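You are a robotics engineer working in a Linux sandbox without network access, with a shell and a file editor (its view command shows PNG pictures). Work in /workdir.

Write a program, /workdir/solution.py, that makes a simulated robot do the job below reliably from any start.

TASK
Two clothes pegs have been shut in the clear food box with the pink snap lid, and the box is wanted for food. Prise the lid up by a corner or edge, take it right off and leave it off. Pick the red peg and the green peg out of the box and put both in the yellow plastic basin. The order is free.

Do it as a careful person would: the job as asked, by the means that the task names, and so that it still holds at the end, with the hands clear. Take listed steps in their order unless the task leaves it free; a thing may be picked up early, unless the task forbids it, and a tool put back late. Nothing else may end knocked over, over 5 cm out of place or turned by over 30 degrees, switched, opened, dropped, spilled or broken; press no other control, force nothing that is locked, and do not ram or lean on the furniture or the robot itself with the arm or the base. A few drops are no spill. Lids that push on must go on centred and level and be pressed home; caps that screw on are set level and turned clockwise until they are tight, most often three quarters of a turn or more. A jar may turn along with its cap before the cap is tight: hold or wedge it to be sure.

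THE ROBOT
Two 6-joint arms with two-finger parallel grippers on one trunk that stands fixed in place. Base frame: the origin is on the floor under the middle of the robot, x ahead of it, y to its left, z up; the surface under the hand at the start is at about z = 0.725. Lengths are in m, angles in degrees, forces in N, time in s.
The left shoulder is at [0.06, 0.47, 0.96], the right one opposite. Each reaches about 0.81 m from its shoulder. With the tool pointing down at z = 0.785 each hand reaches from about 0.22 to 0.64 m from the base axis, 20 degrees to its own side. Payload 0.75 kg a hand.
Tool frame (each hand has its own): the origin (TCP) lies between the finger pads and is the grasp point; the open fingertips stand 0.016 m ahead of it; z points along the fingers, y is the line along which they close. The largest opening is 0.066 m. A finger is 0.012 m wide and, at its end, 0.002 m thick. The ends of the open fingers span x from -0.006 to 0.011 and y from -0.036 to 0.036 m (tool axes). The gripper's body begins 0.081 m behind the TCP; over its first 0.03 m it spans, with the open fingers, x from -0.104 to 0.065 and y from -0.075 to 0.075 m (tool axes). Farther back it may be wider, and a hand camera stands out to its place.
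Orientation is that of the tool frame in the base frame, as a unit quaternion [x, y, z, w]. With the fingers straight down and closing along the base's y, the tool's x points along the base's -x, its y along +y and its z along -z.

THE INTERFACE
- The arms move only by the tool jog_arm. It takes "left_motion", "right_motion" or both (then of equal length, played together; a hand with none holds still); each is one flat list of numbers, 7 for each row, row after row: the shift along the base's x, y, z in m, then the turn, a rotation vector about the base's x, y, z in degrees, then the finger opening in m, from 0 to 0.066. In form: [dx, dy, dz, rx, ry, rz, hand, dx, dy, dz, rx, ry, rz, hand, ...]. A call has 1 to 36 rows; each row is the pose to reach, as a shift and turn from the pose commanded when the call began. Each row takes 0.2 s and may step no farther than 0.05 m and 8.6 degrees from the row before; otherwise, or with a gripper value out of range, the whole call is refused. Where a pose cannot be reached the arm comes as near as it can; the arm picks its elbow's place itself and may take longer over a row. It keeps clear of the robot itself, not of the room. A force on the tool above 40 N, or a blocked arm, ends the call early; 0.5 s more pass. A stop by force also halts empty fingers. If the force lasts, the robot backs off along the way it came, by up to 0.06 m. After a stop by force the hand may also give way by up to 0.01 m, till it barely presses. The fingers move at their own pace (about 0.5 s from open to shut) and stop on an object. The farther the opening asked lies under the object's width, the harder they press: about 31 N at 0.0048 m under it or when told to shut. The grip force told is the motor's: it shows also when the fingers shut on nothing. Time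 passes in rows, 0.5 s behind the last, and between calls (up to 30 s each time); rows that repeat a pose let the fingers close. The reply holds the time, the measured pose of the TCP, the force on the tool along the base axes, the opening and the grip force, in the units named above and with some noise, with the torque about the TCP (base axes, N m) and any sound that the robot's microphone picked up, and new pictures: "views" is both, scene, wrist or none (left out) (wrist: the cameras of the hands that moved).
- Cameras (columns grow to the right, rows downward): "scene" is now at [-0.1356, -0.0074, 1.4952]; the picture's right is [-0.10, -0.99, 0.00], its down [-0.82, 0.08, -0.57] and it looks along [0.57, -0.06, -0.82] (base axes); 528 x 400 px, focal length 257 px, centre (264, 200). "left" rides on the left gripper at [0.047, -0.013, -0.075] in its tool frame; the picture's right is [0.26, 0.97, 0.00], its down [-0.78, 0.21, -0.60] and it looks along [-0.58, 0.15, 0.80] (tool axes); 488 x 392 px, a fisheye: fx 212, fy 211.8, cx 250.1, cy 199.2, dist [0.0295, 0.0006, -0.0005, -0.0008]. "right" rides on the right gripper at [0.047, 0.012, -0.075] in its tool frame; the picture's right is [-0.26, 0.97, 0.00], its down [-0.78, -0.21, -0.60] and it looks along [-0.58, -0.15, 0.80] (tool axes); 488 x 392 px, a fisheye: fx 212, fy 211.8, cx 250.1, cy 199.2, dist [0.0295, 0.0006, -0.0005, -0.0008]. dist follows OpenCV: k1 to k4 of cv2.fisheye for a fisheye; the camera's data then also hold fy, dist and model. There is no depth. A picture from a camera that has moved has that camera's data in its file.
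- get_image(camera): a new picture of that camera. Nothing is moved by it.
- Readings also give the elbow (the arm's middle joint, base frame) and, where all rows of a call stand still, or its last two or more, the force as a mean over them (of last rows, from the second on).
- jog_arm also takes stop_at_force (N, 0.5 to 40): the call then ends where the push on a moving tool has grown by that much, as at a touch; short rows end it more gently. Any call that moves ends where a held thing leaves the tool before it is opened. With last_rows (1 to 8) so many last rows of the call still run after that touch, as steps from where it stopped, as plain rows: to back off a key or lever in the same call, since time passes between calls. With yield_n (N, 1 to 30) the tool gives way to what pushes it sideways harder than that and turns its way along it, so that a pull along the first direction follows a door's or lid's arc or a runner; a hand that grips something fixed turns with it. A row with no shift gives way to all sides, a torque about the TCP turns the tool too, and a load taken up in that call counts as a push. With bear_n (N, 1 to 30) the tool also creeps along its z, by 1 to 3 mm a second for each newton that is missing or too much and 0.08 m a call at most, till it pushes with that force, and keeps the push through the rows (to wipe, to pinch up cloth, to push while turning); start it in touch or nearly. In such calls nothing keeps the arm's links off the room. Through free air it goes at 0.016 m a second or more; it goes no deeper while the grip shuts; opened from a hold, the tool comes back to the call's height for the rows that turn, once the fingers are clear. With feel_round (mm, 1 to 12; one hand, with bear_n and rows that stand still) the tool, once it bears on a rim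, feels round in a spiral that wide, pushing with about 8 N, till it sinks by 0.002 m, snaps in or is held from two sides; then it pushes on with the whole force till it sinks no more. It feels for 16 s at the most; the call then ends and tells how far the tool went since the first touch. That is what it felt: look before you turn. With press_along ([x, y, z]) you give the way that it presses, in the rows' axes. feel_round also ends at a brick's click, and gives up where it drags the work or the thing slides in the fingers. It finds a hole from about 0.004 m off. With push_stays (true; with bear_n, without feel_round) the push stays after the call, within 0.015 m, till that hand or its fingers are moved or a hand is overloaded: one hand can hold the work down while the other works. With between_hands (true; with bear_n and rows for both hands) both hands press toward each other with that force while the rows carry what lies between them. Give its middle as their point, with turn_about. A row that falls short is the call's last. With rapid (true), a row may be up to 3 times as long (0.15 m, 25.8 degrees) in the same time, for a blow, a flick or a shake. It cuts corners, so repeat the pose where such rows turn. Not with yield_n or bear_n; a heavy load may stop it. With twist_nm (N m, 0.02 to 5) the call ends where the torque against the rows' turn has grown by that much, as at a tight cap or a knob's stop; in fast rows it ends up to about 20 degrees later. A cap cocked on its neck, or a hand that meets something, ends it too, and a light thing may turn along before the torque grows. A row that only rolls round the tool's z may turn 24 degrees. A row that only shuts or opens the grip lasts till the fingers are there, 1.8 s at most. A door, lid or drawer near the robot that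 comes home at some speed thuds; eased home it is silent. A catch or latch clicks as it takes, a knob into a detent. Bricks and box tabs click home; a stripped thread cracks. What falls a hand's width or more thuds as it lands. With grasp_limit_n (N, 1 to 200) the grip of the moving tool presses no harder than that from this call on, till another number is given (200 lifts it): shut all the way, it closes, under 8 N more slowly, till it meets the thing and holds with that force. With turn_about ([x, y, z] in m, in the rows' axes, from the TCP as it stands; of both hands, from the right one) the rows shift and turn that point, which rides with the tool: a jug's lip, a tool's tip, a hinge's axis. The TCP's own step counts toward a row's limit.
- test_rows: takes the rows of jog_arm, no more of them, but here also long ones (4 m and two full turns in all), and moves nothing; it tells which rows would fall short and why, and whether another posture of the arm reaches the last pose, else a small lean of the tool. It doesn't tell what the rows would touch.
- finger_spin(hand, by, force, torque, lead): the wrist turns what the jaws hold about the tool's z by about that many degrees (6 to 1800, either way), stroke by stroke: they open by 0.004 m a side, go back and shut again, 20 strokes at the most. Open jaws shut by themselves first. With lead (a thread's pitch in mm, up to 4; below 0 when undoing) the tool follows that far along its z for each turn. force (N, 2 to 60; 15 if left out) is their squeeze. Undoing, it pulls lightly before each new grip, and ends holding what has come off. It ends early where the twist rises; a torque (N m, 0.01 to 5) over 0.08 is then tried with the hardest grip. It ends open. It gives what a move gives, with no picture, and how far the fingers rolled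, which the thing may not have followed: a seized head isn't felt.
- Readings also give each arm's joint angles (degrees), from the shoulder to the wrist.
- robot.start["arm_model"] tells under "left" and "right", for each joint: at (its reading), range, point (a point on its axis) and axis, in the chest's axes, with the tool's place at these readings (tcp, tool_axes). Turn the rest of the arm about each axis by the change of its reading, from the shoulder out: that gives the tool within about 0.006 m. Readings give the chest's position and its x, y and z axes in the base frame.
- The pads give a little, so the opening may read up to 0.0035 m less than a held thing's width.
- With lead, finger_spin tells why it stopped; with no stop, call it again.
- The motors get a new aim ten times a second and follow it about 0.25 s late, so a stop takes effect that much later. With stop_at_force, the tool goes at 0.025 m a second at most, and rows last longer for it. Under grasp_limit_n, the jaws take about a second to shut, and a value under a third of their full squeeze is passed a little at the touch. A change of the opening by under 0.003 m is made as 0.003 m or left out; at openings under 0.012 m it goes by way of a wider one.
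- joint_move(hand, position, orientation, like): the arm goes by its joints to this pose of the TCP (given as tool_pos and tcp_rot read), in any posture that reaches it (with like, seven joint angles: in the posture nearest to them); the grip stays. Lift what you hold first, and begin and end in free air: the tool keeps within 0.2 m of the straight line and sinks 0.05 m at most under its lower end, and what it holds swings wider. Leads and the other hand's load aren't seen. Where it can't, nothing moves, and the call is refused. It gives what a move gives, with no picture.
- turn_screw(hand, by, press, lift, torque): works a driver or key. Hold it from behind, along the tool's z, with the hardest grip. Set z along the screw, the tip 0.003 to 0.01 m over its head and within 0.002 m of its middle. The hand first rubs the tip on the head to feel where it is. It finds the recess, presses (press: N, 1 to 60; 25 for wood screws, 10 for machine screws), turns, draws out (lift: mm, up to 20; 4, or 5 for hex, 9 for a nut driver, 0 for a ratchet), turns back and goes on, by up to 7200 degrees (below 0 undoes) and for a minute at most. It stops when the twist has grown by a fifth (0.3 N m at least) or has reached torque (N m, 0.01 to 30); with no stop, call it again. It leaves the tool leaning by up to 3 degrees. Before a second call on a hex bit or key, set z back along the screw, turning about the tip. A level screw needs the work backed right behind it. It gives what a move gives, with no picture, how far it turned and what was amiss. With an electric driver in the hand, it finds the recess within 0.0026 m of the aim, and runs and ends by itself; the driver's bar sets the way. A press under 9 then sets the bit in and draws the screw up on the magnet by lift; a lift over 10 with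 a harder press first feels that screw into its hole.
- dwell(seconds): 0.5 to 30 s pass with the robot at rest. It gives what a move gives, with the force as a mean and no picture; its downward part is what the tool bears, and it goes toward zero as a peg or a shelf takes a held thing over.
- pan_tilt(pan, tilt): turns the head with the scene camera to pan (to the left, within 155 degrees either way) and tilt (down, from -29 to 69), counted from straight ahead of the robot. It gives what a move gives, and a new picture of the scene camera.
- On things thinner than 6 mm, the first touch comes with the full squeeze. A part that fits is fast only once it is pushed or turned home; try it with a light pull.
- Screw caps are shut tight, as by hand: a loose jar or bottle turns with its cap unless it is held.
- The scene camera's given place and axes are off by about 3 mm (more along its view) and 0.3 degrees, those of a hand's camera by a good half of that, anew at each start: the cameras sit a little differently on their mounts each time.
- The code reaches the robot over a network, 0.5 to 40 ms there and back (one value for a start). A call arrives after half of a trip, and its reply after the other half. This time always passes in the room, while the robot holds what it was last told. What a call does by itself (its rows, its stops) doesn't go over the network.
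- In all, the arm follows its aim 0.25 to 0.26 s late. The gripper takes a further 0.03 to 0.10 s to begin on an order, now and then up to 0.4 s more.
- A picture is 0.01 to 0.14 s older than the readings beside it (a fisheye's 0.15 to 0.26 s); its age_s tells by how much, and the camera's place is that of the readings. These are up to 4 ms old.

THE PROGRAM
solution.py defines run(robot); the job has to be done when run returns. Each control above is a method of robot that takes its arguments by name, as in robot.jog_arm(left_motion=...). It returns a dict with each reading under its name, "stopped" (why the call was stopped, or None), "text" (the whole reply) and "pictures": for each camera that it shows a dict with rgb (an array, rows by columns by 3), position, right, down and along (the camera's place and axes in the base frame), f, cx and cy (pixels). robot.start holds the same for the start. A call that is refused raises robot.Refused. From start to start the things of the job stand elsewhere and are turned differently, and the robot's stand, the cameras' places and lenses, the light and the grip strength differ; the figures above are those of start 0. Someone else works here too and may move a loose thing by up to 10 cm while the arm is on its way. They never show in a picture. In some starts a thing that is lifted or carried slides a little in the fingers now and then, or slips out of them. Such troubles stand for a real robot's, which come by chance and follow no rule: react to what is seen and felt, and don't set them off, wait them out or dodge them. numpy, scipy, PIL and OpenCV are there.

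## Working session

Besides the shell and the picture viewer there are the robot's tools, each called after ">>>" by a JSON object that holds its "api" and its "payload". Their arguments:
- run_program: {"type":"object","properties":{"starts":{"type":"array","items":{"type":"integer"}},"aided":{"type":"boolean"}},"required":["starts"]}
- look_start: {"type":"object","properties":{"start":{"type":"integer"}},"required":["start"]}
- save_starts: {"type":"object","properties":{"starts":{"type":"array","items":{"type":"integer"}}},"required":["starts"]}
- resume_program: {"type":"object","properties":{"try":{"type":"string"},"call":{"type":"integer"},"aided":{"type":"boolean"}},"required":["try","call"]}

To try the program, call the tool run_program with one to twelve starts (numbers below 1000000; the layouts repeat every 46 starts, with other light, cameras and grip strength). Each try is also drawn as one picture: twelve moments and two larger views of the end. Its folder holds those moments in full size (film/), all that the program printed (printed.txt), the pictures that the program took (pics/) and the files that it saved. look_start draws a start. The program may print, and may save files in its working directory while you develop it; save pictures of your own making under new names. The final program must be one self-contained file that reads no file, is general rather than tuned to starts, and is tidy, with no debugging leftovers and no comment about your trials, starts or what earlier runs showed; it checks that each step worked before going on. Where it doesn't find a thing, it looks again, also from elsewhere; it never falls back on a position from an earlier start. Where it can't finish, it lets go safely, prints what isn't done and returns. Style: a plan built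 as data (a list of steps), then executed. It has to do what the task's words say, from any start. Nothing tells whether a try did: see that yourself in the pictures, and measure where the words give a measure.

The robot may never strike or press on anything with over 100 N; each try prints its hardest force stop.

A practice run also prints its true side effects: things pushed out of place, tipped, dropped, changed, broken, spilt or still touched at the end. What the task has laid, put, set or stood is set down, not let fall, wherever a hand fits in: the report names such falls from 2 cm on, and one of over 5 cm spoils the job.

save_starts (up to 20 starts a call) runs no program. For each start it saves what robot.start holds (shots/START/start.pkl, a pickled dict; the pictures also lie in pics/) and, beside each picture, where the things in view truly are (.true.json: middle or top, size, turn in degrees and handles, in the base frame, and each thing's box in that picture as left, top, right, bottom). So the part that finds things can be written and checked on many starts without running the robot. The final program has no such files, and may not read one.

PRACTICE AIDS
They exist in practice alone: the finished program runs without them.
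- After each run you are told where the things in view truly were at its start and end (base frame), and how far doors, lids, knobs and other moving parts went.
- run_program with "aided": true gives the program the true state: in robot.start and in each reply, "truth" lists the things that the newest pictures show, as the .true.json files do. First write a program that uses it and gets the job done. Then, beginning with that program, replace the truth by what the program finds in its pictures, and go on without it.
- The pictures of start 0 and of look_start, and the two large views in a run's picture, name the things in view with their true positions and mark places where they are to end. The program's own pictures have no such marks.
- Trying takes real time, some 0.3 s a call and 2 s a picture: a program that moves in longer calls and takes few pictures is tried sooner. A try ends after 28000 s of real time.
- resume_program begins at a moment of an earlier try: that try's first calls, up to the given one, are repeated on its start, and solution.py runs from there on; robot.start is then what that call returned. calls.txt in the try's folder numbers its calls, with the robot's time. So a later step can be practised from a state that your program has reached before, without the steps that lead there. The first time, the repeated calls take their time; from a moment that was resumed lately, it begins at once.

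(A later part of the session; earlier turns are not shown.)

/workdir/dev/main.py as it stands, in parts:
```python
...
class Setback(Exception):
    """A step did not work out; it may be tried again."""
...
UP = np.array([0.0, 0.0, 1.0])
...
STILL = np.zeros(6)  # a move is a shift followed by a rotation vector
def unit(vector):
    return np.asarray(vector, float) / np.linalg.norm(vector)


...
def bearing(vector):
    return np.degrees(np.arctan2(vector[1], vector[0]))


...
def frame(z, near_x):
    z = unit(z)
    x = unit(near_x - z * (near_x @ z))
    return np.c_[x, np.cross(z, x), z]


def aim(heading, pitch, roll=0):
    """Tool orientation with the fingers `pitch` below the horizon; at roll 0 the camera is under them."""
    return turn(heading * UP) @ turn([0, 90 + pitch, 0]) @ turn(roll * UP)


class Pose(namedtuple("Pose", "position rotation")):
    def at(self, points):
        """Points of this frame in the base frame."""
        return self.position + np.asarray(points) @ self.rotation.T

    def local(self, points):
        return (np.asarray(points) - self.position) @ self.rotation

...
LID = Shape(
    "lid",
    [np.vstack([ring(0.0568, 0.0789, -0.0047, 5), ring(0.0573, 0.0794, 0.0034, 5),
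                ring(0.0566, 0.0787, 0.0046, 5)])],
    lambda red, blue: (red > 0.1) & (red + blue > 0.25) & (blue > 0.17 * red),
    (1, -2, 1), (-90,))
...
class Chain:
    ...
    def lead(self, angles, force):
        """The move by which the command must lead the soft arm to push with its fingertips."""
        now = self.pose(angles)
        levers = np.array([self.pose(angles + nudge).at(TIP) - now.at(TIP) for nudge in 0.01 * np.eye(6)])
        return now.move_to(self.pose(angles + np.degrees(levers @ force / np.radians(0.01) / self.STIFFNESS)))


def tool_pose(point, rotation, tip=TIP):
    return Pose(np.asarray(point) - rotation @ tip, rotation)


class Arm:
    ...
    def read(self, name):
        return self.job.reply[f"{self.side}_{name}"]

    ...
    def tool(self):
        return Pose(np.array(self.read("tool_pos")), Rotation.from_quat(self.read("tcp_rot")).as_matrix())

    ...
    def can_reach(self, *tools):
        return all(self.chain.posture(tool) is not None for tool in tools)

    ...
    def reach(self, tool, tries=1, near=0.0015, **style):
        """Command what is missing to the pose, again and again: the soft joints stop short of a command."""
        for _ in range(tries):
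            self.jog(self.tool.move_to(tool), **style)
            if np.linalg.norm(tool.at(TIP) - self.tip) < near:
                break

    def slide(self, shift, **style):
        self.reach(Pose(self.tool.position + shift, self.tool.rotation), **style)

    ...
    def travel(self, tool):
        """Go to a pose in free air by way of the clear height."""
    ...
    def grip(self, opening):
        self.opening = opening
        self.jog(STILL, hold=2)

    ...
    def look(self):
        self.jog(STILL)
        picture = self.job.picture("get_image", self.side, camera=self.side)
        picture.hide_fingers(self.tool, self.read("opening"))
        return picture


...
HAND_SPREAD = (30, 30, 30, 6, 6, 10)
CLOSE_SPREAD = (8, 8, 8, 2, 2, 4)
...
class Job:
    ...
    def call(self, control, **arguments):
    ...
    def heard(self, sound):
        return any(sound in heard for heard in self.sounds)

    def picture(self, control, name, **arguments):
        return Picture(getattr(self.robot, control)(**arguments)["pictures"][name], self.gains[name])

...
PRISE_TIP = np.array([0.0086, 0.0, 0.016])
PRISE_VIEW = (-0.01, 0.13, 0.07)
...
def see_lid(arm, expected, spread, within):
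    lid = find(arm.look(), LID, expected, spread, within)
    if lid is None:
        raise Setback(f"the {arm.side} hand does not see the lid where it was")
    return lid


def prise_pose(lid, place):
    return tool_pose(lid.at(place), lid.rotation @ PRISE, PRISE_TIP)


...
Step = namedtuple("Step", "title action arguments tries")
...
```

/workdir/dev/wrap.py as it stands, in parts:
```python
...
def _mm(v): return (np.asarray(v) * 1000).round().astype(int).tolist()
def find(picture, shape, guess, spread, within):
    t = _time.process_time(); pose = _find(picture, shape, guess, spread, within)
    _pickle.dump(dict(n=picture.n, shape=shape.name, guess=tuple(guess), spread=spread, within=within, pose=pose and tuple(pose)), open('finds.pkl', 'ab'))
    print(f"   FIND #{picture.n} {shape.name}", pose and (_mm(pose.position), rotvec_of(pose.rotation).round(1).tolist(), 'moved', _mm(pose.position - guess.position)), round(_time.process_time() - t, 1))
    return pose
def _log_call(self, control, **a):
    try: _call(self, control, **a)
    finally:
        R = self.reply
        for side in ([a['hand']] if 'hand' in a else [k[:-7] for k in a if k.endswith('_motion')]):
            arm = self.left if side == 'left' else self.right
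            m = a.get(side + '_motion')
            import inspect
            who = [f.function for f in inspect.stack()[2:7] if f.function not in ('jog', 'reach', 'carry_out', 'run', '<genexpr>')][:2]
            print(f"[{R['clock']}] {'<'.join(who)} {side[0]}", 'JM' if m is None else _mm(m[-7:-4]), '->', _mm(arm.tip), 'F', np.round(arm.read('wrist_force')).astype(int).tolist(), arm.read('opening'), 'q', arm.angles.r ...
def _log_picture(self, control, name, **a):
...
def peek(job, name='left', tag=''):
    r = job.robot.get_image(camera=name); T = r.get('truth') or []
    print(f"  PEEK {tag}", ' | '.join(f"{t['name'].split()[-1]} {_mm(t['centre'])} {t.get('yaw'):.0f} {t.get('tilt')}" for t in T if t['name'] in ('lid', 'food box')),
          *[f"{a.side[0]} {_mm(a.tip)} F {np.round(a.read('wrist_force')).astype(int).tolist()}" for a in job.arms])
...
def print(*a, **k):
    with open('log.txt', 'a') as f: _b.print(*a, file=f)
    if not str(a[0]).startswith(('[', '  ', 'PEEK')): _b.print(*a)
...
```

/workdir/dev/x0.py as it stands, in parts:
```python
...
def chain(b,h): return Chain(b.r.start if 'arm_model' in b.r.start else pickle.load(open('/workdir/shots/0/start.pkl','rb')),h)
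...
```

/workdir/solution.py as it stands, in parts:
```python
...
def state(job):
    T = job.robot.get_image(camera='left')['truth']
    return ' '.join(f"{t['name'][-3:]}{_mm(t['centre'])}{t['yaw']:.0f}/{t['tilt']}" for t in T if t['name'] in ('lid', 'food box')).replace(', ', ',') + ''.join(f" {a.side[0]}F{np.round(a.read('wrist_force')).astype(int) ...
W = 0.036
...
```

```bash
cd /workdir && sed -n 520,1010p dev/main.py
```

```text
# ----------------------------------------------------------------------- job

HEAD_VIEWS = [(8, 52), (-20, 48), (30, 48), (0, 64)]  # pan and tilt
HEAD_SPREAD = (30, 30, 4, 3, 3, 15)  # how far off a guess may be, in millimetres and degrees
HAND_SPREAD = (30, 30, 30, 6, 6, 10)
CLOSE_SPREAD = (8, 8, 8, 2, 2, 4)
PEG_SPREAD = (30, 30, 30, 1.5, 1.5, 30)


class Job:
    """The robot, its last readings and what is known of the things."""

    def __init__(self, robot):
        self.robot, self.reply = robot, robot.start
        self.gains = {name: white_balance(data["rgb"]) for name, data in robot.start["pictures"].items()}
        self.arms = self.left, self.right = Arm(self, "left"), Arm(self, "right")
        self.sounds = []
        self.box = self.lid = self.basin = self.table = None
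        self.lid_state = "shut"
        self.squeeze = 18
        self.nudged = 0
        self.pegs = {}

    def call(self, control, **arguments):
        try:
            self.reply = getattr(self.robot, control)(**arguments)
        except self.robot.Refused as refusal:
            raise Setback(f"{control} was refused: {refusal}") from None
        self.sounds.append(str(self.reply.get("heard", "")))
        if self.reply["stopped"]:
            raise Setback(self.reply["stopped"])

    def heard(self, sound):
        return any(sound in heard for heard in self.sounds)

    def picture(self, control, name, **arguments):
        return Picture(getattr(self.robot, control)(**arguments)["pictures"][name], self.gains[name])

    def head_views(self):
        for arm in self.arms:
            arm.park()
        for pan, tilt in HEAD_VIEWS:
            yield self.picture("pan_tilt", "scene", pan=pan, tilt=tilt)


def survey(job):
    """Find the lid, the basin and the bare table with the head camera."""
    middle = np.array([0.5, 0.0, 0.0])
    lid = basin = None
    for picture in job.head_views():
        basin = basin or find(picture, BASIN, Pose(middle + BASIN_RIM_Z * UP, LEVEL), HEAD_SPREAD, 0.6)
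        if lid is None and job.lid_state != "off":
            lid = find(picture, LID, Pose(middle + LID_Z * UP, LEVEL), HEAD_SPREAD, 0.6)
            job.box = job.lid = lid.levelled() if lid else job.box
        if basin and (lid or job.lid_state == "off"):
            job.basin, job.table = basin, TableMap(picture, job.box.position)
            return
    raise Setback("the box and the basin are not both in sight")


# ------------------------------------------------------------------- the lid
# Places are given in the lid's frame, whose y axis runs along the box toward the left hand.

PRISE = aim(-64, 18, 225)  # the fingers part along the end wall, one of them up under the lid's rim
PRISE_TIP = np.array([0.0086, 0.0, 0.016])
PRISE_VIEW = (-0.01, 0.13, 0.07)
PRISE_PATH = [(0, 0.10, 0.005), (0, 0.09, -0.015), (0, 0.0755, -0.016)]
BLOCK_TIP = np.array([-0.001, 0.0, 0.016])
BLOCK_PATH = [(-0.02, -0.12, 0.09), (-0.01, -0.11, 0.035), (0, -0.09, -0.026), (0, -0.074, -0.027)]
PINCH = aim(-90, 10, 270)
PINCH_PATH = [(0, 0.10, 0.004), (0, 0.072, 0.004)]
LAY_PATH = [(0.06, 22), (0.04, 30), (0.022, 38), (0.012, 44)]  # height of the fingertips, pitch


def see_lid(arm, expected, spread, within):
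    lid = find(arm.look(), LID, expected, spread, within)
    if lid is None:
        raise Setback(f"the {arm.side} hand does not see the lid where it was")
    return lid


def prise_pose(lid, place):
    return tool_pose(lid.at(place), lid.rotation @ PRISE, PRISE_TIP)


def block_rotation(arm, lid):
    """An orientation in which the shut hand can back the far end wall of the box, or None."""
    radial = bearing(lid.at(BLOCK_PATH[-1]) - arm.chain.shoulder)
    for pitch in (40, 37, 34):
        for swing in (30, 20, 10, 0):
            rotation = aim(radial + swing, pitch)
            path = [*BLOCK_PATH, np.add(BLOCK_PATH[-1], (0, 0.004, 0))]
            if arm.can_reach(*(tool_pose(lid.at(place), rotation, BLOCK_TIP) for place in path)):
                return rotation
    return None


def touch_end_wall(arm, lid):
    """Bring the prising fingertips to the end wall just under the lid; tells where the lid then is."""
    for place in PRISE_PATH:
        lid = see_lid(arm, lid, HAND_SPREAD, 0.02)
        arm.reach(prise_pose(lid, place), tries=4, pace=0.012)
    return see_lid(arm, lid, HAND_SPREAD, 0.02)


def leave_end_wall(arm, lid):
    arm.slide(0.03 * lid.rotation[:, 1], tries=2, near=0.008)
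    arm.reach(prise_pose(lid, PRISE_VIEW), tries=2, near=0.008)


def nudge_box(job):
    """Push the box toward the right hand if that cannot get to it."""
    left, along = job.left, job.lid.rotation[:, 1]
    for distance in np.arange(0, 0.15, 0.004):
        if block_rotation(job.right, Pose(job.lid.position - distance * along, job.lid.rotation)) is not None:
            break
    else:
        raise Setback("the box is out of the right hand's reach")
    if distance == 0:
        return
    distance += 0.005
    job.nudged += distance
    left.opening = 0.008
    left.travel(prise_pose(job.lid, PRISE_VIEW))
    first = lid = touch_end_wall(left, see_lid(left, job.lid, HAND_SPREAD, 0.05))
    for _ in range(20):
        missing = distance - (first.position - lid.position) @ along
        if missing < 0.002:
            break
        steer = np.clip(0.001 * (lid.heading - first.heading), -0.015, 0.015)
        left.reach(prise_pose(lid, np.add(PRISE_PATH[-1], (steer, -min(missing, 0.012), 0))), tries=2, pace=0.004)
        lid = see_lid(left, lid, HAND_SPREAD, 0.03)
    leave_end_wall(left, lid)
    survey(job)


def prise_lid(job):
    """Clamp the box endwise between the hands and spread the left fingers under the lid's rim."""
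    left, right = job.arms
    if job.lid_state != "shut":
        return
    nudge_box(job)
    block = block_rotation(right, job.lid)
    if block is None:
        raise Setback("the box is out of the right hand's reach")
    left.opening, right.opening = 0.008, 0
    left.travel(prise_pose(job.lid, PRISE_VIEW))
    right.travel(tool_pose(job.lid.at(BLOCK_PATH[0]), block, BLOCK_TIP))
    lid, far_view = (see_lid(arm, job.lid, HAND_SPREAD, 0.05) for arm in job.arms)
    right.reach(tool_pose(far_view.at(BLOCK_PATH[1]), block, BLOCK_TIP), tries=2, near=0.005)
    far_view = see_lid(right, far_view, CLOSE_SPREAD, 0.02)
    for place in BLOCK_PATH[2:]:
        right.reach(tool_pose(far_view.at(place), block, BLOCK_TIP), tries=3, near=0.002, pace=0.015)
    lid = touch_end_wall(left, lid)

    push = job.squeeze * unit(lid.rotation[:, 1] * [1, 1, 0])
    leads = [arm.chain.lead(arm.angles, force) for arm, force in ((left, -push), (right, push))]

    def lead_both(sign):
        job.call("jog_arm", **{f"{arm.side}_motion": motion(sign * shift, sign * spin, arm.opening, 4, 0)
                               for arm, (shift, spin) in zip(job.arms, leads)})

    job.sounds.clear()
    lead_both(1)
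    left.grip(0.04)
    lead_both(-1)
    right.slide(-0.02 * far_view.rotation[:, 1], tries=2, near=0.008)
    leave_end_wall(left, lid)
    right.park()
    if not job.heard("pop"):
        job.squeeze = min(job.squeeze + 4, 26)
        raise Setback("the lid did not pop")
    job.lid, job.lid_state = lid, "loose"


def lay_poses(place):
    """Tool poses that lay a lid, held by its end, down on the table at a level pose."""
    return [tool_pose(place.at([0, 0.07, height]), place.rotation @ aim(-90, pitch, 270))
            for height, pitch in LAY_PATH]


def lid_place(job):
    """The nearest stretch of bare table that has room for the lid and the hand behind it."""
    footprint = np.vstack([ring(0.058, 0.08, 0, 5), [(0, y, 0) for y in np.arange(-0.06, 0.17, 0.02)]])
    places = [Pose(np.array([job.box.position[0] + x, job.box.position[1] + y, TABLE_Z]), turn(heading * UP))
              for x in np.arange(-0.14, 0.15, 0.02) for y in np.arange(0.16, 0.45, 0.02) for heading in (0, 25)]

    def cost(place):
        room = min(job.table.room_at(place.at(footprint)).min(), 0.03)
        return apart(place.position, job.box.position) + 0.002 * place.heading - 10 * room

    for place in sorted(places, key=cost):
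        if job.left.can_reach(*lay_poses(place)):
            return place
    raise Setback("there is no place for the lid")


def lay_lid(job, place):
    """Set the lid's far end on the table, then ease the grip and tip the hand out from under it."""
    left = job.left
    first, *rest = lay_poses(place)
    left.reach(Pose(first.position + max(0.05, left.tip[2] - first.at(TIP)[2]) * UP, first.rotation), pace=0.025)
    left.reach(first, tries=3, near=0.003, pace=0.012)
    left.grip(0.016)
    left.load = None
    for pose in rest:
        left.reach(pose, pace=0.006)
    left.grip(0.026)
    left.slide(0.03 * place.rotation[:, 1] + 0.006 * UP, pace=0.008)


def remove_lid(job):
    """Pinch the loosened lid by its end, lift it off and lay it on the table."""
    left = job.left
    prise_lid(job)
    if job.lid_state == "off":
        return
    view = prise_pose(job.lid, PRISE_VIEW)
    if np.linalg.norm(left.tip - view.at(TIP)) > 0.03:
        left.travel(view)
    lid = see_lid(left, job.lid, HAND_SPREAD, 0.05)
    job.box = lid.levelled()
    left.opening = 0.032
    job.sounds.clear()
    for spot, pace in zip(PINCH_PATH, (0.02, 0.006)):
        left.reach(tool_pose(lid.at(spot), lid.rotation @ PINCH), tries=4, near=0.002, pace=pace)
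    left.grip(0)
    if job.heard("click") or not left.holds(0.004, 0.016):
        job.lid_state = "shut" if job.heard("click") else "loose"
        left.grip(0.032)
        raise Setback("the fingers did not get the loose lid")
    left.load = "lid"
    if job.nudged > 0.015:
        back, job.nudged = (job.nudged - 0.005) * job.box.rotation[:, 1], 0
        left.slide(back, tries=2, near=0.005, pace=0.006)
        job.box = Pose(job.box.position + back, job.box.rotation)
    place = lid_place(job)
    left.slide(0.06 * UP, tries=2, near=0.01, pace=0.01)
    job.lid_state = "off"
    lay_lid(job, Pose(place.position + (lid.position[2] - LID_Z) * UP, place.rotation))


# ------------------------------------------------------------------ the pegs

PEG_OPENING = 0.024
EASY_LEAN, MOST_LEAN = 15, 39


def near_headings(heading):
    return [heading + change for change in (0, 30, -30, 60, -60, 90, -90)]


def hover(tool, height):
    return Pose(tool.at([0, 0, -height]), tool.rotation)


def peg_guess(job, colour):
    floor = job.box.position + (BOX_FLOOR_Z - LID_Z + PEG_HEIGHT / 2) * UP
    return job.pegs.get(colour, Pose(floor, job.box.rotation))


def search_peg(job, colour):
    """Look for a peg's colour with the head camera and note the patch nearest to where it last was."""
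    last = peg_guess(job, colour).position
    for picture in job.head_views():
        found = [blob_poses(picture, PEGS[colour], blob, TABLE_Z + 0.025)[0]
                 for blob in picture.blobs(PEGS[colour], least=3)]
        found = [peg for peg in found if apart(peg.position, last) < 0.45]
        if found:
            job.pegs[colour] = min(found, key=lambda peg: apart(peg.position, last))
            return
    raise Setback(f"the {colour} peg is not in sight")


def basin_floor(basin):
    return basin.at([0, 0, -BASIN_DEPTH])


def serves(arm, point):
    return arm.upright(point, near_headings(0), EASY_LEAN) is not None


def arm_for(job, peg):
    """An arm that gets to both peg and basin with ease, or else the one nearer to the peg."""
    arms = sorted(job.arms, key=lambda arm: apart(arm.chain.shoulder, peg.position))
    return next((arm for arm in arms if serves(arm, peg.position) and serves(arm, basin_floor(job.basin))), arms[0])


def grasp_pose(arm, peg, other):
    """Fingers across the peg between its spring and its nose, where they best clear the other peg."""
    def clearance(offset):
        if other is None:
            return 0
        fingers = peg.at([(offset + x, y, 0) for x in (-0.009, 0, 0.009) for y in (-0.014, 0.014)])
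        limbs = other.at([(x, side * (0.005 - min(x, 0) / 5), 0)
                          for x in np.linspace(-0.031, 0.031, 21) for side in (-1, 1)])
        return min(0.008, min(apart(finger, limb) for finger in fingers for limb in limbs))

    offset = max((0.006, 0.009, 0.012, 0.016), key=clearance)
    point = peg.levelled().at([offset, 0, -PEG_HEIGHT / 2])
    headings = sorted((peg.heading, peg.heading + 180), key=lambda h: -aim(h, 90)[:, 0] @ arm.tool.rotation[:, 0])
    rotation = arm.upright(point, headings, MOST_LEAN)
    if rotation is None:
        raise Setback(f"the {arm.side} hand does not reach the peg")
    return tool_pose(point, rotation)


def pick_peg(job, arm, colour):
    peg = peg_guess(job, colour)
    other_colour, = set(PEGS) - {colour}
    rotation = arm.upright(peg.position, near_headings((peg.heading + 90) % 180 - 90), MOST_LEAN)
    if rotation is None:
        raise Setback(f"the {arm.side} hand does not reach the peg")
    arm.opening = PEG_OPENING
    arm.travel(hover(tool_pose(peg.position, rotation), 0.11))
    other = None
    for height, within in ((0.08, 0.2), (0.028, 0.02), (0.016, 0.012)):
        picture = arm.look()
        peg = find(picture, PEGS[colour], peg, PEG_SPREAD, within)
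        if peg is None:
            job.lost = colour
            raise Setback(f"the {arm.side} hand does not see the {colour} peg where it was")
        job.pegs[colour] = peg
        other = find(picture, PEGS[other_colour], other or peg, PEG_SPREAD, 0.07) or other
        grasp = grasp_pose(arm, peg, other)
        arm.reach(hover(grasp, height), tries=2 if height > 0.05 else 5, near=0.0015, pace=0.015)
    if other:
        job.pegs[other_colour] = other
    short = arm.sink(grasp)
    arm.grip(0)
    if not arm.holds(0.004, 0.018):
        arm.grip(PEG_OPENING)
        raise Setback(f"the fingers did not get the {colour} peg")
    arm.load = colour
    floor = arm.tip[2]
    arm.reach(hover(arm.tool, 0.085), tries=2, near=0.01, pace=0.015)
    return floor


def release(arm, tool):
    """Lower what the hand holds until it touches down at about this pose, let go and draw back."""
    arm.reach(hover(tool, 0.022), tries=3, near=0.003, pace=0.015)
    arm.sink(tool, overrun=0.025)
    arm.grip(0.021)
    arm.load = None
    touched = arm.tip
    arm.reach(hover(arm.tool, 0.02), pace=0.008)
    arm.reach(hover(arm.tool, 0.09), tries=2, near=0.015)
    return Pose(touched + PEG_HEIGHT / 2 * UP, turn((bearing(-tool.rotation[:, 0])) * UP))


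def carry(arm, point, height):
    """Take the held peg over a point at a safe height; returns the pose for setting it down there."""
    rotation = arm.upright(point, near_headings(bearing(-arm.tool.rotation[:, 0])), MOST_LEAN + 9)
    if rotation is None:
        raise Setback(f"the {arm.side} hand does not reach the place for the peg")
    above = hover(tool_pose(point, rotation), height)
    safe = max(above.position[2], arm.tool.position[2], LID_Z + 0.04)
    if arm.tool.position[2] < safe - 0.02:
        arm.slide((safe - arm.tool.position[2]) * UP)
    arm.reach(Pose(np.r_[above.position[:2], safe], rotation), tries=2, near=0.01, pace=0.025)
    return tool_pose(point, rotation)


def put_on_table(job, arm):
    """Lay the held peg on bare table where both hands reach it."""
    points = job.table.points[::2, ::2].reshape(-1, 3)
    stretch = np.max([np.linalg.norm((points - other.chain.shoulder)[:, :2], axis=1) for other in job.arms], axis=0)
    crowding = np.maximum(0.06 - job.table.room_at(points), 0)
    crowding += np.maximum(0.2 - np.linalg.norm((points - job.box.position)[:, :2], axis=1), 0)
    spot = points[np.argmin(np.maximum(stretch, 0.56) + 0.05 * stretch + 5 * crowding)]
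    colour = arm.load
    job.pegs[colour] = release(arm, carry(arm, spot + 0.01 * UP, 0.1))


def in_basin(peg, basin):
    return peg is not None and apart(peg.position, basin_floor(basin)) < 0.045


def put_in_basin(job, arm):
    colour = arm.load
    basin = job.basin
    for _ in range(3):
        tool = carry(arm, basin_floor(basin), 0.14)
        aimed, basin = basin, find(arm.look(), BASIN, basin, HAND_SPREAD, 0.2)
        if basin is None:
            raise Setback(f"the {arm.side} hand does not see the basin")
        job.basin = basin
        if apart(aimed.position, basin.position) < 0.03:
            break
    side = 0.012 if colour == "green" else -0.012
    offset = side * tool.rotation[:, 1] * [1, 1, 0] - 0.008 * tool.rotation[:, 0] * [1, 1, 0]
    arm.reach(hover(tool_pose(basin_floor(basin) + offset, tool.rotation), 0.07), tries=2, near=0.005, pace=0.02)
    basin = find(arm.look(), BASIN, basin, CLOSE_SPREAD, 0.02)
    if basin is None:
        raise Setback("the basin is not where it was")
    job.pegs[colour] = release(arm, tool_pose(basin_floor(basin) + offset, tool.rotation))
    picture = arm.look()
    peg = find(picture, PEGS[colour], job.pegs[colour], PEG_SPREAD, 0.1)
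    if not in_basin(peg, find(picture, BASIN, basin, HAND_SPREAD, 0.15) or basin):
        raise Setback(f"the {colour} peg is not seen in the basin")


def move_peg(job, colour):
    """Take a peg to the basin, handing it on by way of the table if one arm cannot do it all."""
    for _ in range(3):
        arm = next((arm for arm in job.arms if arm.load == colour), None)
        if arm is None:
            arm = arm_for(job, peg_guess(job, colour))
            for idle in job.arms:
                if idle is not arm:
                    idle.park()
            pick_peg(job, arm, colour)
        nearest = min(job.arms, key=lambda arm: apart(arm.chain.shoulder, job.basin.position))
        if arm is nearest or serves(arm, basin_floor(job.basin)):
            put_in_basin(job, arm)
            return
        put_on_table(job, arm)
    raise Setback(f"the {colour} peg did not get to the basin")


# ------------------------------------------------------------------ the plan

def clear_hands(job):
    for arm in job.arms:
        arm.park()


def regroup(job):
    """After a setback: draw the hands back the way they came and take a fresh look."""
    for arm in job.arms:
        if arm.load and not arm.holds(0.003, 0.02):
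            arm.load = None
        if arm.tip[2] < LID_Z + 0.03:
            arm.reach(hover(arm.tool, 0.05), tries=2, near=0.015, pace=0.015)
    survey(job)
    if getattr(job, "lost", None):
        colour, job.lost = job.lost, None
        search_peg(job, colour)


Step = namedtuple("Step", "title action arguments tries")

PLAN = [
    Step("find the box and the basin", survey, (), 2),
    Step("prise the lid up", prise_lid, (), 6),
    Step("take the lid off", remove_lid, (), 5),
    Step("put the green peg in the basin", move_peg, ("green",), 6),
    Step("put the red peg in the basin", move_peg, ("red",), 6),
    Step("clear the hands", clear_hands, (), 2),
]


def carry_out(job, step):
    for attempt in range(step.tries):
        try:
            if attempt:
                regroup(job)
            step.action(job, *step.arguments)
            return True
        except Setback as setback:
            print(f"{step.title}: {setback}")
    return False


def run(robot):
    job = Job(robot)
    for index, step in enumerate(PLAN):
        if not carry_out(job, step):
            print("Not done:", "; ".join(step.title for step in PLAN[index:]))
            return
    print("Done: the lid is off and both pegs are in the basin.")
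```

```bash
cd /workdir && ls runs | tail -12 && grep -v '^  ' runs/037_start0/log.txt | tail -32 | cut -c1-230 && grep -v '^[ \[]' runs/037_start1/log.txt runs/037_start3/log.txt | cut -c17-230
```

```text
033_start0
033_start1
033_start2
033_start3
034_start0
034_start1
035_start0
035_start1
036_start1
037_start0
037_start1
037_start3
[26.3] prise_lid l [1, -15, 0] -> [460, 98, 829] F [-11, 6, 8] 0.036 q   
[27.2] prise_lid l [1, -2, 22] -> [461, 97, 832] F [12, -3, -13] 0.036 q   
[28.2] prise_lid l [-2, 0, 4] -> [460, 96, 836] F [12, -3, -12] 0.036 q   
[29.1] look<report l [0, 0, 0] -> [460, 96, 836] F [12, -3, -14] 0.036 q   
under False tip [1, 76, -3] [2, 76, -9] box[450,23,792]91/3 lid[450,22,820]91/3 lF[12,-3,-14] H8 rF[-6,-9,5] H1
[30.3] prise_lid<<module> l [-3, -5, 2] -> [458, 95, 837] F [2, 4, -6] 0.036 q   
[30.3] prise_lid<<module> r [-4, 6, 4] -> [446, -32, 821] F [-8, -12, 5] 0.066 q   
[31.4] prise_lid<<module> l [-4, -6, 2] -> [458, 95, 838] F [-2, 11, -7] 0.036 q   
[31.4] prise_lid<<module> r [-4, 7, 4] -> [447, -32, 821] F [-4, -17, 5] 0.066 q   
[32.6] prise_lid<<module> l [-3, -4, 1] -> [458, 95, 838] F [-3, 15, -6] 0.0362 q   
[32.6] prise_lid<<module> r [-3, 5, 3] -> [448, -32, 821] F [-5, -20, 6] 0.066 q   
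[33.7] prise_lid<<module> l [-1, -1, 0] -> [458, 95, 838] F [0, 17, -7] 0.036 q   
[33.7] prise_lid<<module> r [-1, 2, 1] -> [448, -32, 821] F [-7, -23, 4] 0.066 q   
[34.6] look<report l [0, 0, 0] -> [458, 95, 839] F [0, 14, -8] 0.036 q   
squeezed False tip [-1, 75, 0] [2, 76, -9] box[451,22,793]92/4 lid[451,20,821]92/4 lF[0,14,-8] H14 rF[-8,-23,5] H15
[35.9] prise_lid l [-1, -3, 4] -> [460, 91, 842] F [12, 9, -10] 0.0365 q   
[36.8] look<report l [0, 0, 0] -> [460, 91, 841] F [13, 10, -10] 0.0365 q   
lever 0 False tip [1, 73, 3] [2, 75, -9] box[452,23,795]92/5 lid[452,20,822]92/5 lF[13,10,-10] H22 rF[-10,-23,3] H13
[38.0] prise_lid l [3, -5, 5] -> [458, 87, 839] F [-3, 16, -7] 0.0367 q   
[39.0] look<report l [0, 0, 0] -> [458, 88, 839] F [-1, 16, -8] 0.037 q   
lever 1 False tip [-1, 73, 2] [3, 73, -26] box[451,24,803]92/11 lid[450,19,830]92/11 lF[-1,16,-8] H15 rF[-8,-20,3] H12
[40.2] prise_lid l [1, -5, 2] -> [458, 85, 838] F [-1, 14, -8] 0.037 q   
[41.1] look<report l [0, 0, 0] -> [458, 85, 838] F [0, 15, -8] 0.0372 q   
lever 2 False tip [-1, 73, 2] [4, 73, -25] box[451,25,803]91/11 lid[451,20,830]91/11 lF[0,15,-8] H15 rF[-6,-20,2] H14
[42.3] prise_lid l [3, -6, 5] -> [464, 82, 839] F [-1, 15, -7] 0.0372 q   
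[43.3] look<report l [0, 0, 0] -> [465, 82, 840] F [-2, 15, -6] 0.0372 q   
lever 3 False tip [6, 72, 6] [7, 73, -24] box[453,25,805]90/13 lid[453,19,832]90/13 lF[-2,15,-6] H13 rF[-5,-19,2] H14
[44.9] prise_lid<<module> l [11, 16, -6] -> [466, 82, 842] F [14, -6, -8] 0.036 q   
[44.9] prise_lid<<module> r [12, -19, -12] -> [448, -32, 820] F [2, 1, 2] 0.066 q   
[45.9] look<report l [0, 0, 0] -> [466, 82, 842] F [14, -6, -6] 0.036 q   
eased False tip [6, 71, 8] [9, 75, -8] box[453,23,797]91/8 lid[453,19,825]91/8 lF[14,-6,-6] H6 rF[0,0,1] H0
Done: the lid is off and both pegs are in the basin.
log.txt:back 84 36
log.txt:under False tip [-1, 76, -4] [3, 77, -8] box[407,100,791]91/2 lid[407,99,818]91/2 lF[9,-1,-13] H6 rF[-5,-7,4] H2
log.txt:squeezed False tip [-1, 76, -1] [4, 77, -8] box[407,101,792]91/3 lid[407,99,820]91/3 lF[0,12,-6] H12 rF[-5,-20,4] H13
log.txt:lever 0 False tip [1, 75, 0] [3, 76, -8] box[408,101,792]90/3 lid[408,100,819]90/3 lF[12,10,-11] H17 rF[-4,-16,3] H10
log.txt:lever 1 False tip [-1, 74, 1] [5, 75, -26] box[406,103,801]90/10 lid[406,98,829]90/10 lF[-1,13,-8] H11 rF[-4,-15,2] H9
log.txt:lever 2 False tip [-3, 74, -1] [5, 74, -25] box[405,104,800]90/9 lid[405,100,827]90/9 lF[-1,11,-9] H10 rF[-5,-14,2] H7
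log.txt:lever 3 False tip [-1, 72, 3] [5, 74, -24] box[407,105,801]88/10 lid[407,101,828]88/10 lF[-1,10,-8] H9 rF[-2,-11,1] H8
log.txt:eased False tip [1, 71, 4] [6, 76, -9] box[410,103,794]90/5 lid[410,100,821]90/5 lF[8,-3,-6] H2 rF[-3,-1,3] H2
log.txt:Done: the lid is off and both pegs are in the basin.
log.txt:back 65 40
log.txt:under False tip [1, 76, -3] [0, 77, -12] box[487,53,793]90/3 lid[487,52,820]90/3 lF[12,-3,-11] H7 rF[-7,-5,4] H2
log.txt:squeezed False tip [0, 75, -1] [0, 77, -13] box[487,53,794]91/4 lid[487,51,822]91/4 lF[9,8,-10] H14 rF[-5,-14,6] H9
log.txt:lever 0 False tip [1, 76, -1] [0, 77, -12] box[487,53,793]91/3 lid[487,51,821]91/3 lF[9,8,-10] H14 rF[-4,-14,4] H9
log.txt:lever 1 False tip [0, 75, -3] [-2, 75, -22] box[488,54,797]90/6 lid[488,51,825]90/6 lF[-1,12,-8] H11 rF[0,-9,3] H9
log.txt:lever 2 False tip [3, 74, 1] [-1, 75, -21] box[488,54,798]90/7 lid[489,50,825]90/7 lF[0,9,-8] H8 rF[0,-8,3] H9
log.txt:lever 3 False tip [6, 72, 5] [1, 75, -20] box[489,54,798]89/8 lid[489,50,826]89/8 lF[1,10,-7] H10 rF[1,-9,4] H10
log.txt:eased False tip [8, 71, 7] [1, 75, -20] box[490,52,799]89/9 lid[489,48,826]89/9 lF[6,0,-7] H5 rF[-1,-1,3] H0
log.txt:Done: the lid is off and both pegs are in the basin.
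```

```bash
cd /workdir && cat dev/f9.py | head -60; cat dev/show.py; cat dev/mk3.sh
```

```text
def prise_lid(job):
    left, right = job.arms
    left.opening = 0.012
    left.travel(prise_pose(job.lid, PRISE_VIEW))
    lid = see_lid(left, job.lid, HAND_SPREAD, 0.05)
    left.reach(prise_pose(lid, PRISE_PATH[0]), tries=2, near=0.003, pace=0.012)
    PAD = aim(-90, 55, 270)
    low = 1 if PAD[2, 1] < 0 else -1
    for name, R, tip, opening, y, z in (('shell-skirt', PRISE, np.array([0.0086, 0.002, 0.016]), 0, 0.079, 0.001), ('pad-wall', PAD, np.array([0.004, low * 0.033, 0.016]), 0.066, 0.0725, -0.024)):
        left.opening = opening
        left.reach(tool_pose(lid.at((0, 0.10, 0.02)), lid.rotation @ R, tip), tries=2, near=0.004)
        for sign in (1, -1):
            for place in ((-sign * 0.008, y + 0.014, z), (-sign * 0.008, y - 0.002, z)):
                lid = find(left.look(), LID, lid, HAND_SPREAD, 0.04) or lid
                left.reach(tool_pose(lid.at(place), lid.rotation @ R, tip), tries=1, pace=0.006)
            a = see_lid(left, lid, HAND_SPREAD, 0.03); ta = left.tool.at(tip)
            left.slide(a.rotation @ [sign * 0.016, -0.007, 0], pace=0.002)
            lid = see_lid(left, a, HAND_SPREAD, 0.04); tb = left.tool.at(tip)
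            print(name, 'tip in lid', (a.local(ta) * 1000).round(1), (lid.local(tb) * 1000).round(1), 'tip moved', ((tb - ta) @ a.rotation * 1000).round(1), 'yaw', round(lid.heading - a.heading, 1))
            left.slide(0.012 * lid.rotation[:, 1])
PLAN = [Step("find", survey, (), 1), Step("prise", prise_lid, (), 1)]
import sys,numpy as np
from PIL import Image,ImageDraw
# usage: show.py out scale cols file[:l,t,r,b] ...
out,S,cols=sys.argv[1],float(sys.argv[2]),int(sys.argv[3]); ims=[]
import pickle
for a in sys.argv[4:]:
    f,*c=a.split(':')
    im=Image.fromarray(pickle.load(open(f,'rb'))['pic']['rgb']) if f.endswith('.pkl') else Image.open(f).convert('RGB')
    if c: im=im.crop([int(v) for v in c[0].split(',')])
    im=im.resize((int(im.width*S),int(im.height*S)),Image.BICUBIC)
    ImageDraw.Draw(im).text((3,3),'/'.join(f.split('/')[-3:]),fill=(0,255,0))
    ims.append(im)
w=max(i.width for i in ims);h=max(i.height for i in ims)
M=Image.new('RGB',(w*cols,h*((len(ims)+cols-1)//cols)))
for k,i in enumerate(ims): M.paste(i,(k%cols*w,k//cols*h))
M.save(out)
cd /workdir; cat dev/main.py dev/wrap.py dev/$1.py > solution.py
```

```bash
cd /workdir && cat > dev/g0.py <<'EOF'

def lower_tip(rotation, opening):
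    return np.array([0.004, -np.sign(rotation[2, 1]) * opening / 2, 0.016])
def pad_pose(lid, place, rotation, opening):
    rotation = lid.rotation @ rotation
    return tool_pose(lid.at(place), rotation, lower_tip(rotation, opening))
BACK_PATH = [(-0.02, -0.12, 0.07), (0, -0.10, 0.01), (0, -0.086, -0.018), (0, -0.074, -0.018)]
def back_rotation(arm, lid):
    radial = bearing(lid.at(BACK_PATH[-1]) - arm.chain.shoulder) - lid.heading
    for pitch in (40, 36, 32, 28):
        for swing in (30, 20, 10, 0):
            z = aim(radial + swing, pitch)[:, 2]
            rotation = frame(z, np.cross(z, [0, 1, 0]))
            if arm.can_reach(*(pad_pose(lid, place, rotation, 0.066) for place in BACK_PATH)):
                return rotation
def both(job, leads, n=4):
    job.call("jog_arm", **{f"{arm.side}_motion": np.ravel([[*(lead * (k + 1) / n), arm.opening] for k in range(n)]).tolist() for arm, lead in zip(job.arms, leads)})
def push(arm):
    r = arm.tool.position - arm.chain.shoulder
    return abs(np.cross(r, arm.read('wrist_force'))[2] + arm.read('torque')[2]) / r[0]
def state(job):
    T = job.robot.get_image(camera='left')['truth']
    return ' '.join(f"{t['name'][-3:]}{_mm(t['centre'])}{t['yaw']:.0f}/{t['tilt']}" for t in T if t['name'] in ('lid',)).replace(', ', ',') + ''.join(f" {a.side[0]}F{np.round(a.read('wrist_force')).astype(int).tolist()} H{push(a):.0f}" for a in job.arms).replace(', ', ',')
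def set_back(job):
    right = job.right
    block = back_rotation(right, job.lid)
    if block is None: raise Setback('far')
    right.opening = 0.066
    right.travel(pad_pose(job.lid, BACK_PATH[0], block, 0.066))
    far_view = see_lid(right, job.lid, HAND_SPREAD, 0.05)
    right.reach(pad_pose(far_view, BACK_PATH[1], block, 0.066), tries=2, near=0.005)
    far_view = see_lid(right, far_view, CLOSE_SPREAD, 0.02)
    for place in BACK_PATH[2:]:
        right.reach(pad_pose(far_view, place, block, 0.066), tries=2, near=0.003, pace=0.012)
def squeeze(job, lid, goal, along=None):
    left, right = job.arms
    along = unit(lid.rotation[:, 1] * [1, 1, 0]) if along is None else along
    total = [STILL, STILL]
    for _ in range(6):
        more = min(goal - (push(left) + push(right)) / 2, 10)
        if more < 2: break
        leads = [left.chain.lead(left.angles, -more * along), right.chain.lead(right.angles, more * along)]
        both(job, leads, 3); total = [a + b for a, b in zip(total, leads)]
    return total
def report(job, tag, lid, *tips):
    left = job.left
    seen = find(job.picture('get_image', 'left', camera='left'), LID, lid, HAND_SPREAD, 0.04) if False else find(left.look(), LID, lid, HAND_SPREAD, 0.04)
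    print(tag, 'POP' if job.heard('pop') else '', *[str(seen and _mm(seen.local(left.tool.at(tip)))).replace(', ', ',') for tip in tips], f"w{left.read('opening') * 1000:.0f}", state(job))
    return seen
PLAN = [Step("find", survey, (), 1), Step("prise", lambda job: prise_lid(job), (), 1)]
EOF
cat > dev/mk4.sh <<'EOF'
cd /workdir; cat dev/main.py dev/wrap.py dev/g0.py dev/$1.py > solution.py
EOF
cat > dev/g1.py <<'EOF'

def prise_lid(job):
    left, right = job.arms
    left.opening = 0.008
    left.travel(prise_pose(job.lid, PRISE_VIEW))
    set_back(job)
    lid = see_lid(left, job.lid, HAND_SPREAD, 0.05)
    for place in [(0, 0.10, 0.005), (0, 0.09, -0.017), (0, 0.0755, -0.017)]:
        lid = see_lid(left, lid, HAND_SPREAD, 0.02)
        left.reach(prise_pose(lid, place), tries=3, near=0.002, pace=0.012)
    def tips():
        return [PRISE_TIP + [0, s * left.read('opening') / 2, 0] for s in (1, -1)]
    report(job, 'touch', lid, *tips())
    total = squeeze(job, lid, 20)
    report(job, 'squeezed', lid, *tips())
    for w in (0.024, 0.036, 0.048, 0.06):
        left.grip(w)
        report(job, 'spread', lid, *tips())
        if job.heard('pop'): break
    both(job, [-lead for lead in total])
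    report(job, 'eased', lid, *tips())
EOF
sh dev/mk4.sh g1
```

```text
(no output)
```

>>> {"api": "run_program", "payload": {"starts": [0,1,3], "aided": true}}

```text
start 0: the program ran to its end; ended at 50 s after 58 calls; force stops 0; side effects: food box is still touched; board is still touched; picture: runs/038_start0/film.png
truly, at the start (base frame, m): food box middle [0.45, 0.02, 0.789], turned 90.0 degrees; plastic basin middle [0.364, -0.228, 0.751], turned -159.0 degrees; lid middle [0.45, 0.02, 0.816], turned 90.0 degrees; round chopping board middle [0.47, 0.02, 0.742], turned 90.0 degrees; clothes peg middle [0.651, 0.214, 0.73], turned 90.0 degrees; clothes peg jaw middle [0.651, 0.225, 0.73], turned to -0.0 degrees (shut 0.0, open 26.0)
truly, at the end (base frame, m): food box middle [0.445, 0.021, 0.793], turned 99.0 degrees; plastic basin middle [0.364, -0.228, 0.751], turned -159.0 degrees; lid middle [0.443, 0.02, 0.82], turned 99.0 degrees; clothes peg jaw middle [0.453, 0.05, 0.775], turned to -0.0 degrees (shut 0.0, open 26.0); round chopping board middle [0.47, 0.02, 0.742], turned 90.0 degrees; clothes peg middle [0.651, 0.214, 0.73], turned 90.0 degrees; clothes peg jaw middle [0.651, 0.225, 0.73], turned to -0.0 degrees (shut 0.0, open 26.0)
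truly, parts that move: clothes peg jaw turns from 0 (shut) to 26 (open) degrees: -0 at the start, -0 to -0 on the way, -0 at the end; clothes peg jaw turns from 0 (shut) to 26 (open) degrees: -0 at the start, -0 to -0 on the way, -0 at the end; clothes peg jaw turns from 0 (shut) to 26 (open) degrees: -0 at the start, -0 to -0 on the way, -0 at the end; clothes peg jaw turns from 0 (shut) to 26 (open) degrees: -0 at the start, -0 to -0 on the way, -0 at the end; clothes peg jaw turns from 0 (shut) to 26 (open) degrees: -0 at the start, -0 to -0 on the way, -0 at the end; clothes peg jaw turns from 0 (shut) to 26 (open) degrees: -0 at the start, -0 to -0 on the way, -0 at the end; clothes peg jaw turns from 0 (shut) to 26 (open) degrees: -0 at the start, -0 to -0 on the way, -0 at the end; clothes peg jaw turns from 0 (shut) to 26 (open) degrees: -0 at the start, -0 to -0 on the way, -0 at the end
touch  [-3,75,-19] [3,76,-14] w7 lid[450,24,816]91/0 lF[-8,6,8] H1 rF[-5,-5,3] H0
squeezed  [0,74,-29] [5,75,-24] w7 lid[452,21,822]92/4 lF[-7,24,4] H17 rF[-3,-24,4] H21
spread  [-2,74,-30] [16,76,-14] w24 lid[450,21,820]95/2 lF[-8,25,4] H17 rF[0,-23,4] H22
spread  [-7,73,-35] [20,76,-11] w36 lid[450,21,820]95/2 lF[-8,23,3] H16 rF[1,-22,3] H22
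spread  [-9,73,-40] [27,75,-9] w48 lid[449,21,821]96/3 lF[-4,24,4] H19 rF[2,-22,3] H23
spread  [-7,73,-41] [39,75,-6] w59 lid[446,21,821]98/6 lF[-4,27,8] H22 rF[1,-21,4] H23
eased  [-1,73,-41] [45,75,-3] w60 lid[443,20,820]99/3 lF[5,-1,5] H3 rF[3,1,3] H3
Done: the lid is off and both pegs are in the basin.

start 1: the program ran to its end; ended at 50 s after 57 calls; force stops 0; side effects: food box is still touched; board is still touched; picture: runs/038_start1/film.png
truly, at the start (base frame, m): food box middle [0.408, 0.1, 0.789], turned 90.0 degrees; plastic basin middle [0.443, -0.183, 0.751], turned 169.0 degrees; lid middle [0.408, 0.1, 0.816], turned 90.0 degrees; round chopping board middle [0.428, 0.1, 0.742], turned 90.0 degrees; clothes peg middle [0.609, 0.294, 0.73], turned 90.0 degrees; clothes peg jaw middle [0.609, 0.305, 0.73], turned to -0.0 degrees (shut 0.0, open 26.0)
truly, at the end (base frame, m): food box middle [0.413, 0.099, 0.792], turned 94.0 degrees; plastic basin middle [0.443, -0.183, 0.751], turned 169.0 degrees; clothes peg middle [0.427, 0.115, 0.772], turned 93.0 degrees; lid middle [0.414, 0.095, 0.823], turned 96.0 degrees; clothes peg jaw middle [0.426, 0.125, 0.771], turned to -0.0 degrees (shut 0.0, open 26.0); clothes peg jaw middle [0.406, 0.104, 0.773], turned to -0.0 degrees (shut 0.0, open 26.0); round chopping board middle [0.428, 0.1, 0.742], turned 90.0 degrees; clothes peg middle [0.609, 0.294, 0.73], turned 90.0 degrees; clothes peg jaw middle [0.609, 0.305, 0.73], turned to -0.0 degrees (shut 0.0, open 26.0)
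truly, parts that move: clothes peg jaw turns from 0 (shut) to 26 (open) degrees: -0 at the start, -0 to -0 on the way, -0 at the end; clothes peg jaw turns from 0 (shut) to 26 (open) degrees: -0 at the start, -0 to -0 on the way, -0 at the end; clothes peg jaw turns from 0 (shut) to 26 (open) degrees: -0 at the start, -0 to -0 on the way, -0 at the end; clothes peg jaw turns from 0 (shut) to 26 (open) degrees: -0 at the start, -0 to -0 on the way, -0 at the end; clothes peg jaw turns from 0 (shut) to 26 (open) degrees: -0 at the start, -0 to -0 on the way, -0 at the end; clothes peg jaw turns from 0 (shut) to 26 (open) degrees: -0 at the start, -0 to -0 on the way, -0 at the end; clothes peg jaw turns from 0 (shut) to 26 (open) degrees: -0 at the start, -0 to -0 on the way, -0 at the end; clothes peg jaw turns from 0 (shut) to 26 (open) degrees: -0 at the start, -0 to -0 on the way, -0 at the end
touch  [-2,75,-19] [5,76,-14] w9 lid[408,100,816]90/0 lF[-7,5,6] H1 rF[-4,-6,4] H1
squeezed  [-3,73,-37] [2,74,-30] w9 lid[421,99,829]90/12 lF[-7,25,7] H19 rF[-7,-32,3] H23
spread  [-6,73,-37] [8,76,-17] w24 lid[420,101,826]91/11 lF[-6,23,4] H18 rF[-4,-29,5] H24
spread  [-10,73,-41] [12,76,-12] w36 lid[421,101,826]92/11 lF[-6,24,4] H19 rF[-3,-28,4] H24
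spread  [-12,72,-49] [16,77,-10] w48 lid[421,101,828]92/10 lF[-4,26,3] H21 rF[-1,-27,5] H26
spread POP [-14,73,-47] [30,76,-7] w60 lid[413,100,830]94/2 lF[-5,29,7] H23 rF[2,-25,5] H28
eased POP [-14,74,-45] [31,78,-6] w60 lid[414,95,823]96/1 lF[3,-2,3] H1 rF[2,3,4] H1
Done: the lid is off and both pegs are in the basin.

start 3: the program ran to its end; ended at 50 s after 57 calls; force stops 0; side effects: food box is still touched; board is still touched; picture: runs/038_start3/film.png
truly, at the start (base frame, m): food box middle [0.486, 0.05, 0.789], turned 90.0 degrees; plastic basin middle [0.524, -0.233, 0.751], turned 70.0 degrees; lid middle [0.486, 0.05, 0.816], turned 90.0 degrees; round chopping board middle [0.506, 0.05, 0.742], turned 90.0 degrees
truly, at the end (base frame, m): food box middle [0.489, 0.052, 0.793], turned 90.0 degrees; plastic basin middle [0.524, -0.233, 0.751], turned 70.0 degrees; clothes peg middle [0.503, 0.068, 0.774], turned 89.0 degrees; lid middle [0.491, 0.051, 0.821], turned 90.0 degrees; clothes peg jaw middle [0.503, 0.078, 0.774], turned to -0.0 degrees (shut 0.0, open 26.0); clothes peg jaw middle [0.481, 0.058, 0.775], turned to -0.0 degrees (shut 0.0, open 26.0); round chopping board middle [0.506, 0.05, 0.742], turned 90.0 degrees; clothes peg middle [0.687, 0.244, 0.73], turned 90.0 degrees; clothes peg jaw middle [0.687, 0.255, 0.73], turned to -0.0 degrees (shut 0.0, open 26.0)
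truly, parts that move: clothes peg jaw turns from 0 (shut) to 26 (open) degrees: -0 at the start, -0 to -0 on the way, -0 at the end; clothes peg jaw turns from 0 (shut) to 26 (open) degrees: -0 at the start, -0 to -0 on the way, -0 at the end; clothes peg jaw turns from 0 (shut) to 26 (open) degrees: -0 at the start, -0 to -0 on the way, -0 at the end; clothes peg jaw turns from 0 (shut) to 26 (open) degrees: -0 at the start, -0 to -0 on the way, -0 at the end; clothes peg jaw turns from 0 (shut) to 26 (open) degrees: -0 at the start, -0 to -0 on the way, -0 at the end; clothes peg jaw turns from 0 (shut) to 26 (open) degrees: -0 at the start, -0 to -0 on the way, -0 at the end; clothes peg jaw turns from 0 (shut) to 26 (open) degrees: -0 at the start, -0 to -0 on the way, -0 at the end; clothes peg jaw turns from 0 (shut) to 26 (open) degrees: -0 at the start, -0 to -0 on the way, -0 at the end
touch  [-3,75,-20] [3,76,-15] w8 lid[486,52,816]90/0 lF[-8,6,6] H1 rF[-5,-6,4] H0
squeezed  [-2,74,-24] [3,75,-18] w8 lid[490,53,820]90/1 lF[-10,26,5] H18 rF[-7,-28,4] H20
spread  [-3,74,-25] [14,76,-9] w24 lid[489,53,818]92/1 lF[-11,26,6] H18 rF[-5,-27,5] H22
spread  [-9,73,-31] [18,76,-7] w36 lid[490,53,820]92/1 lF[-5,25,3] H21 rF[-4,-27,4] H24
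spread  [-14,73,-38] [20,77,-7] w47 lid[491,53,821]92/1 lF[-2,24,2] H21 rF[-2,-24,4] H23
spread  [-14,72,-41] [30,78,-3] w58 lid[490,52,824]93/4 lF[-6,27,7] H21 rF[0,-23,4] H23
eased  [-15,73,-40] [25,82,3] w59 lid[491,51,821]90/4 lF[7,0,5] H4 rF[4,2,3] H3
Done: the lid is off and both pegs are in the basin.
```

```bash
cd /workdir && cat > dev/g2.py <<'EOF'

W = 0.046
def prise_lid(job):
    left, right = job.arms
    left.opening = W
    left.travel(pad_pose(job.lid, (0, 0.12, 0.05), aim(-90, 30, 270), W))
    set_back(job)
    lid = see_lid(left, job.lid, HAND_SPREAD, 0.05)
    for pitch in (40, 28, 16, 6):
        R0 = aim(-90, pitch, 270)
        tip = lower_tip(R0, W)
        z = -0.016
        for place in ((0, 0.094, z), (0, 0.075, z)):
            left.reach(pad_pose(lid, place, R0, W), tries=2, near=0.002, pace=0.012)
            lid = find(left.look(), LID, lid, HAND_SPREAD, 0.03) or lid
        print('pitch', pitch, _mm(lid.local(left.tool.at(tip))))
        total = squeeze(job, lid, 18)
        report(job, ' squeezed', lid, tip)
        for k in range(3):
            left.slide([0, 0, -0.005])
            report(job, ' down', lid, tip)
        both(job, [-lead for lead in total])
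        left.slide(0.02 * lid.rotation[:, 1] + 0.01 * UP)
        lid = find(left.look(), LID, lid, HAND_SPREAD, 0.03) or lid
EOF
sh dev/mk4.sh g2
```

```text
(no output)
```

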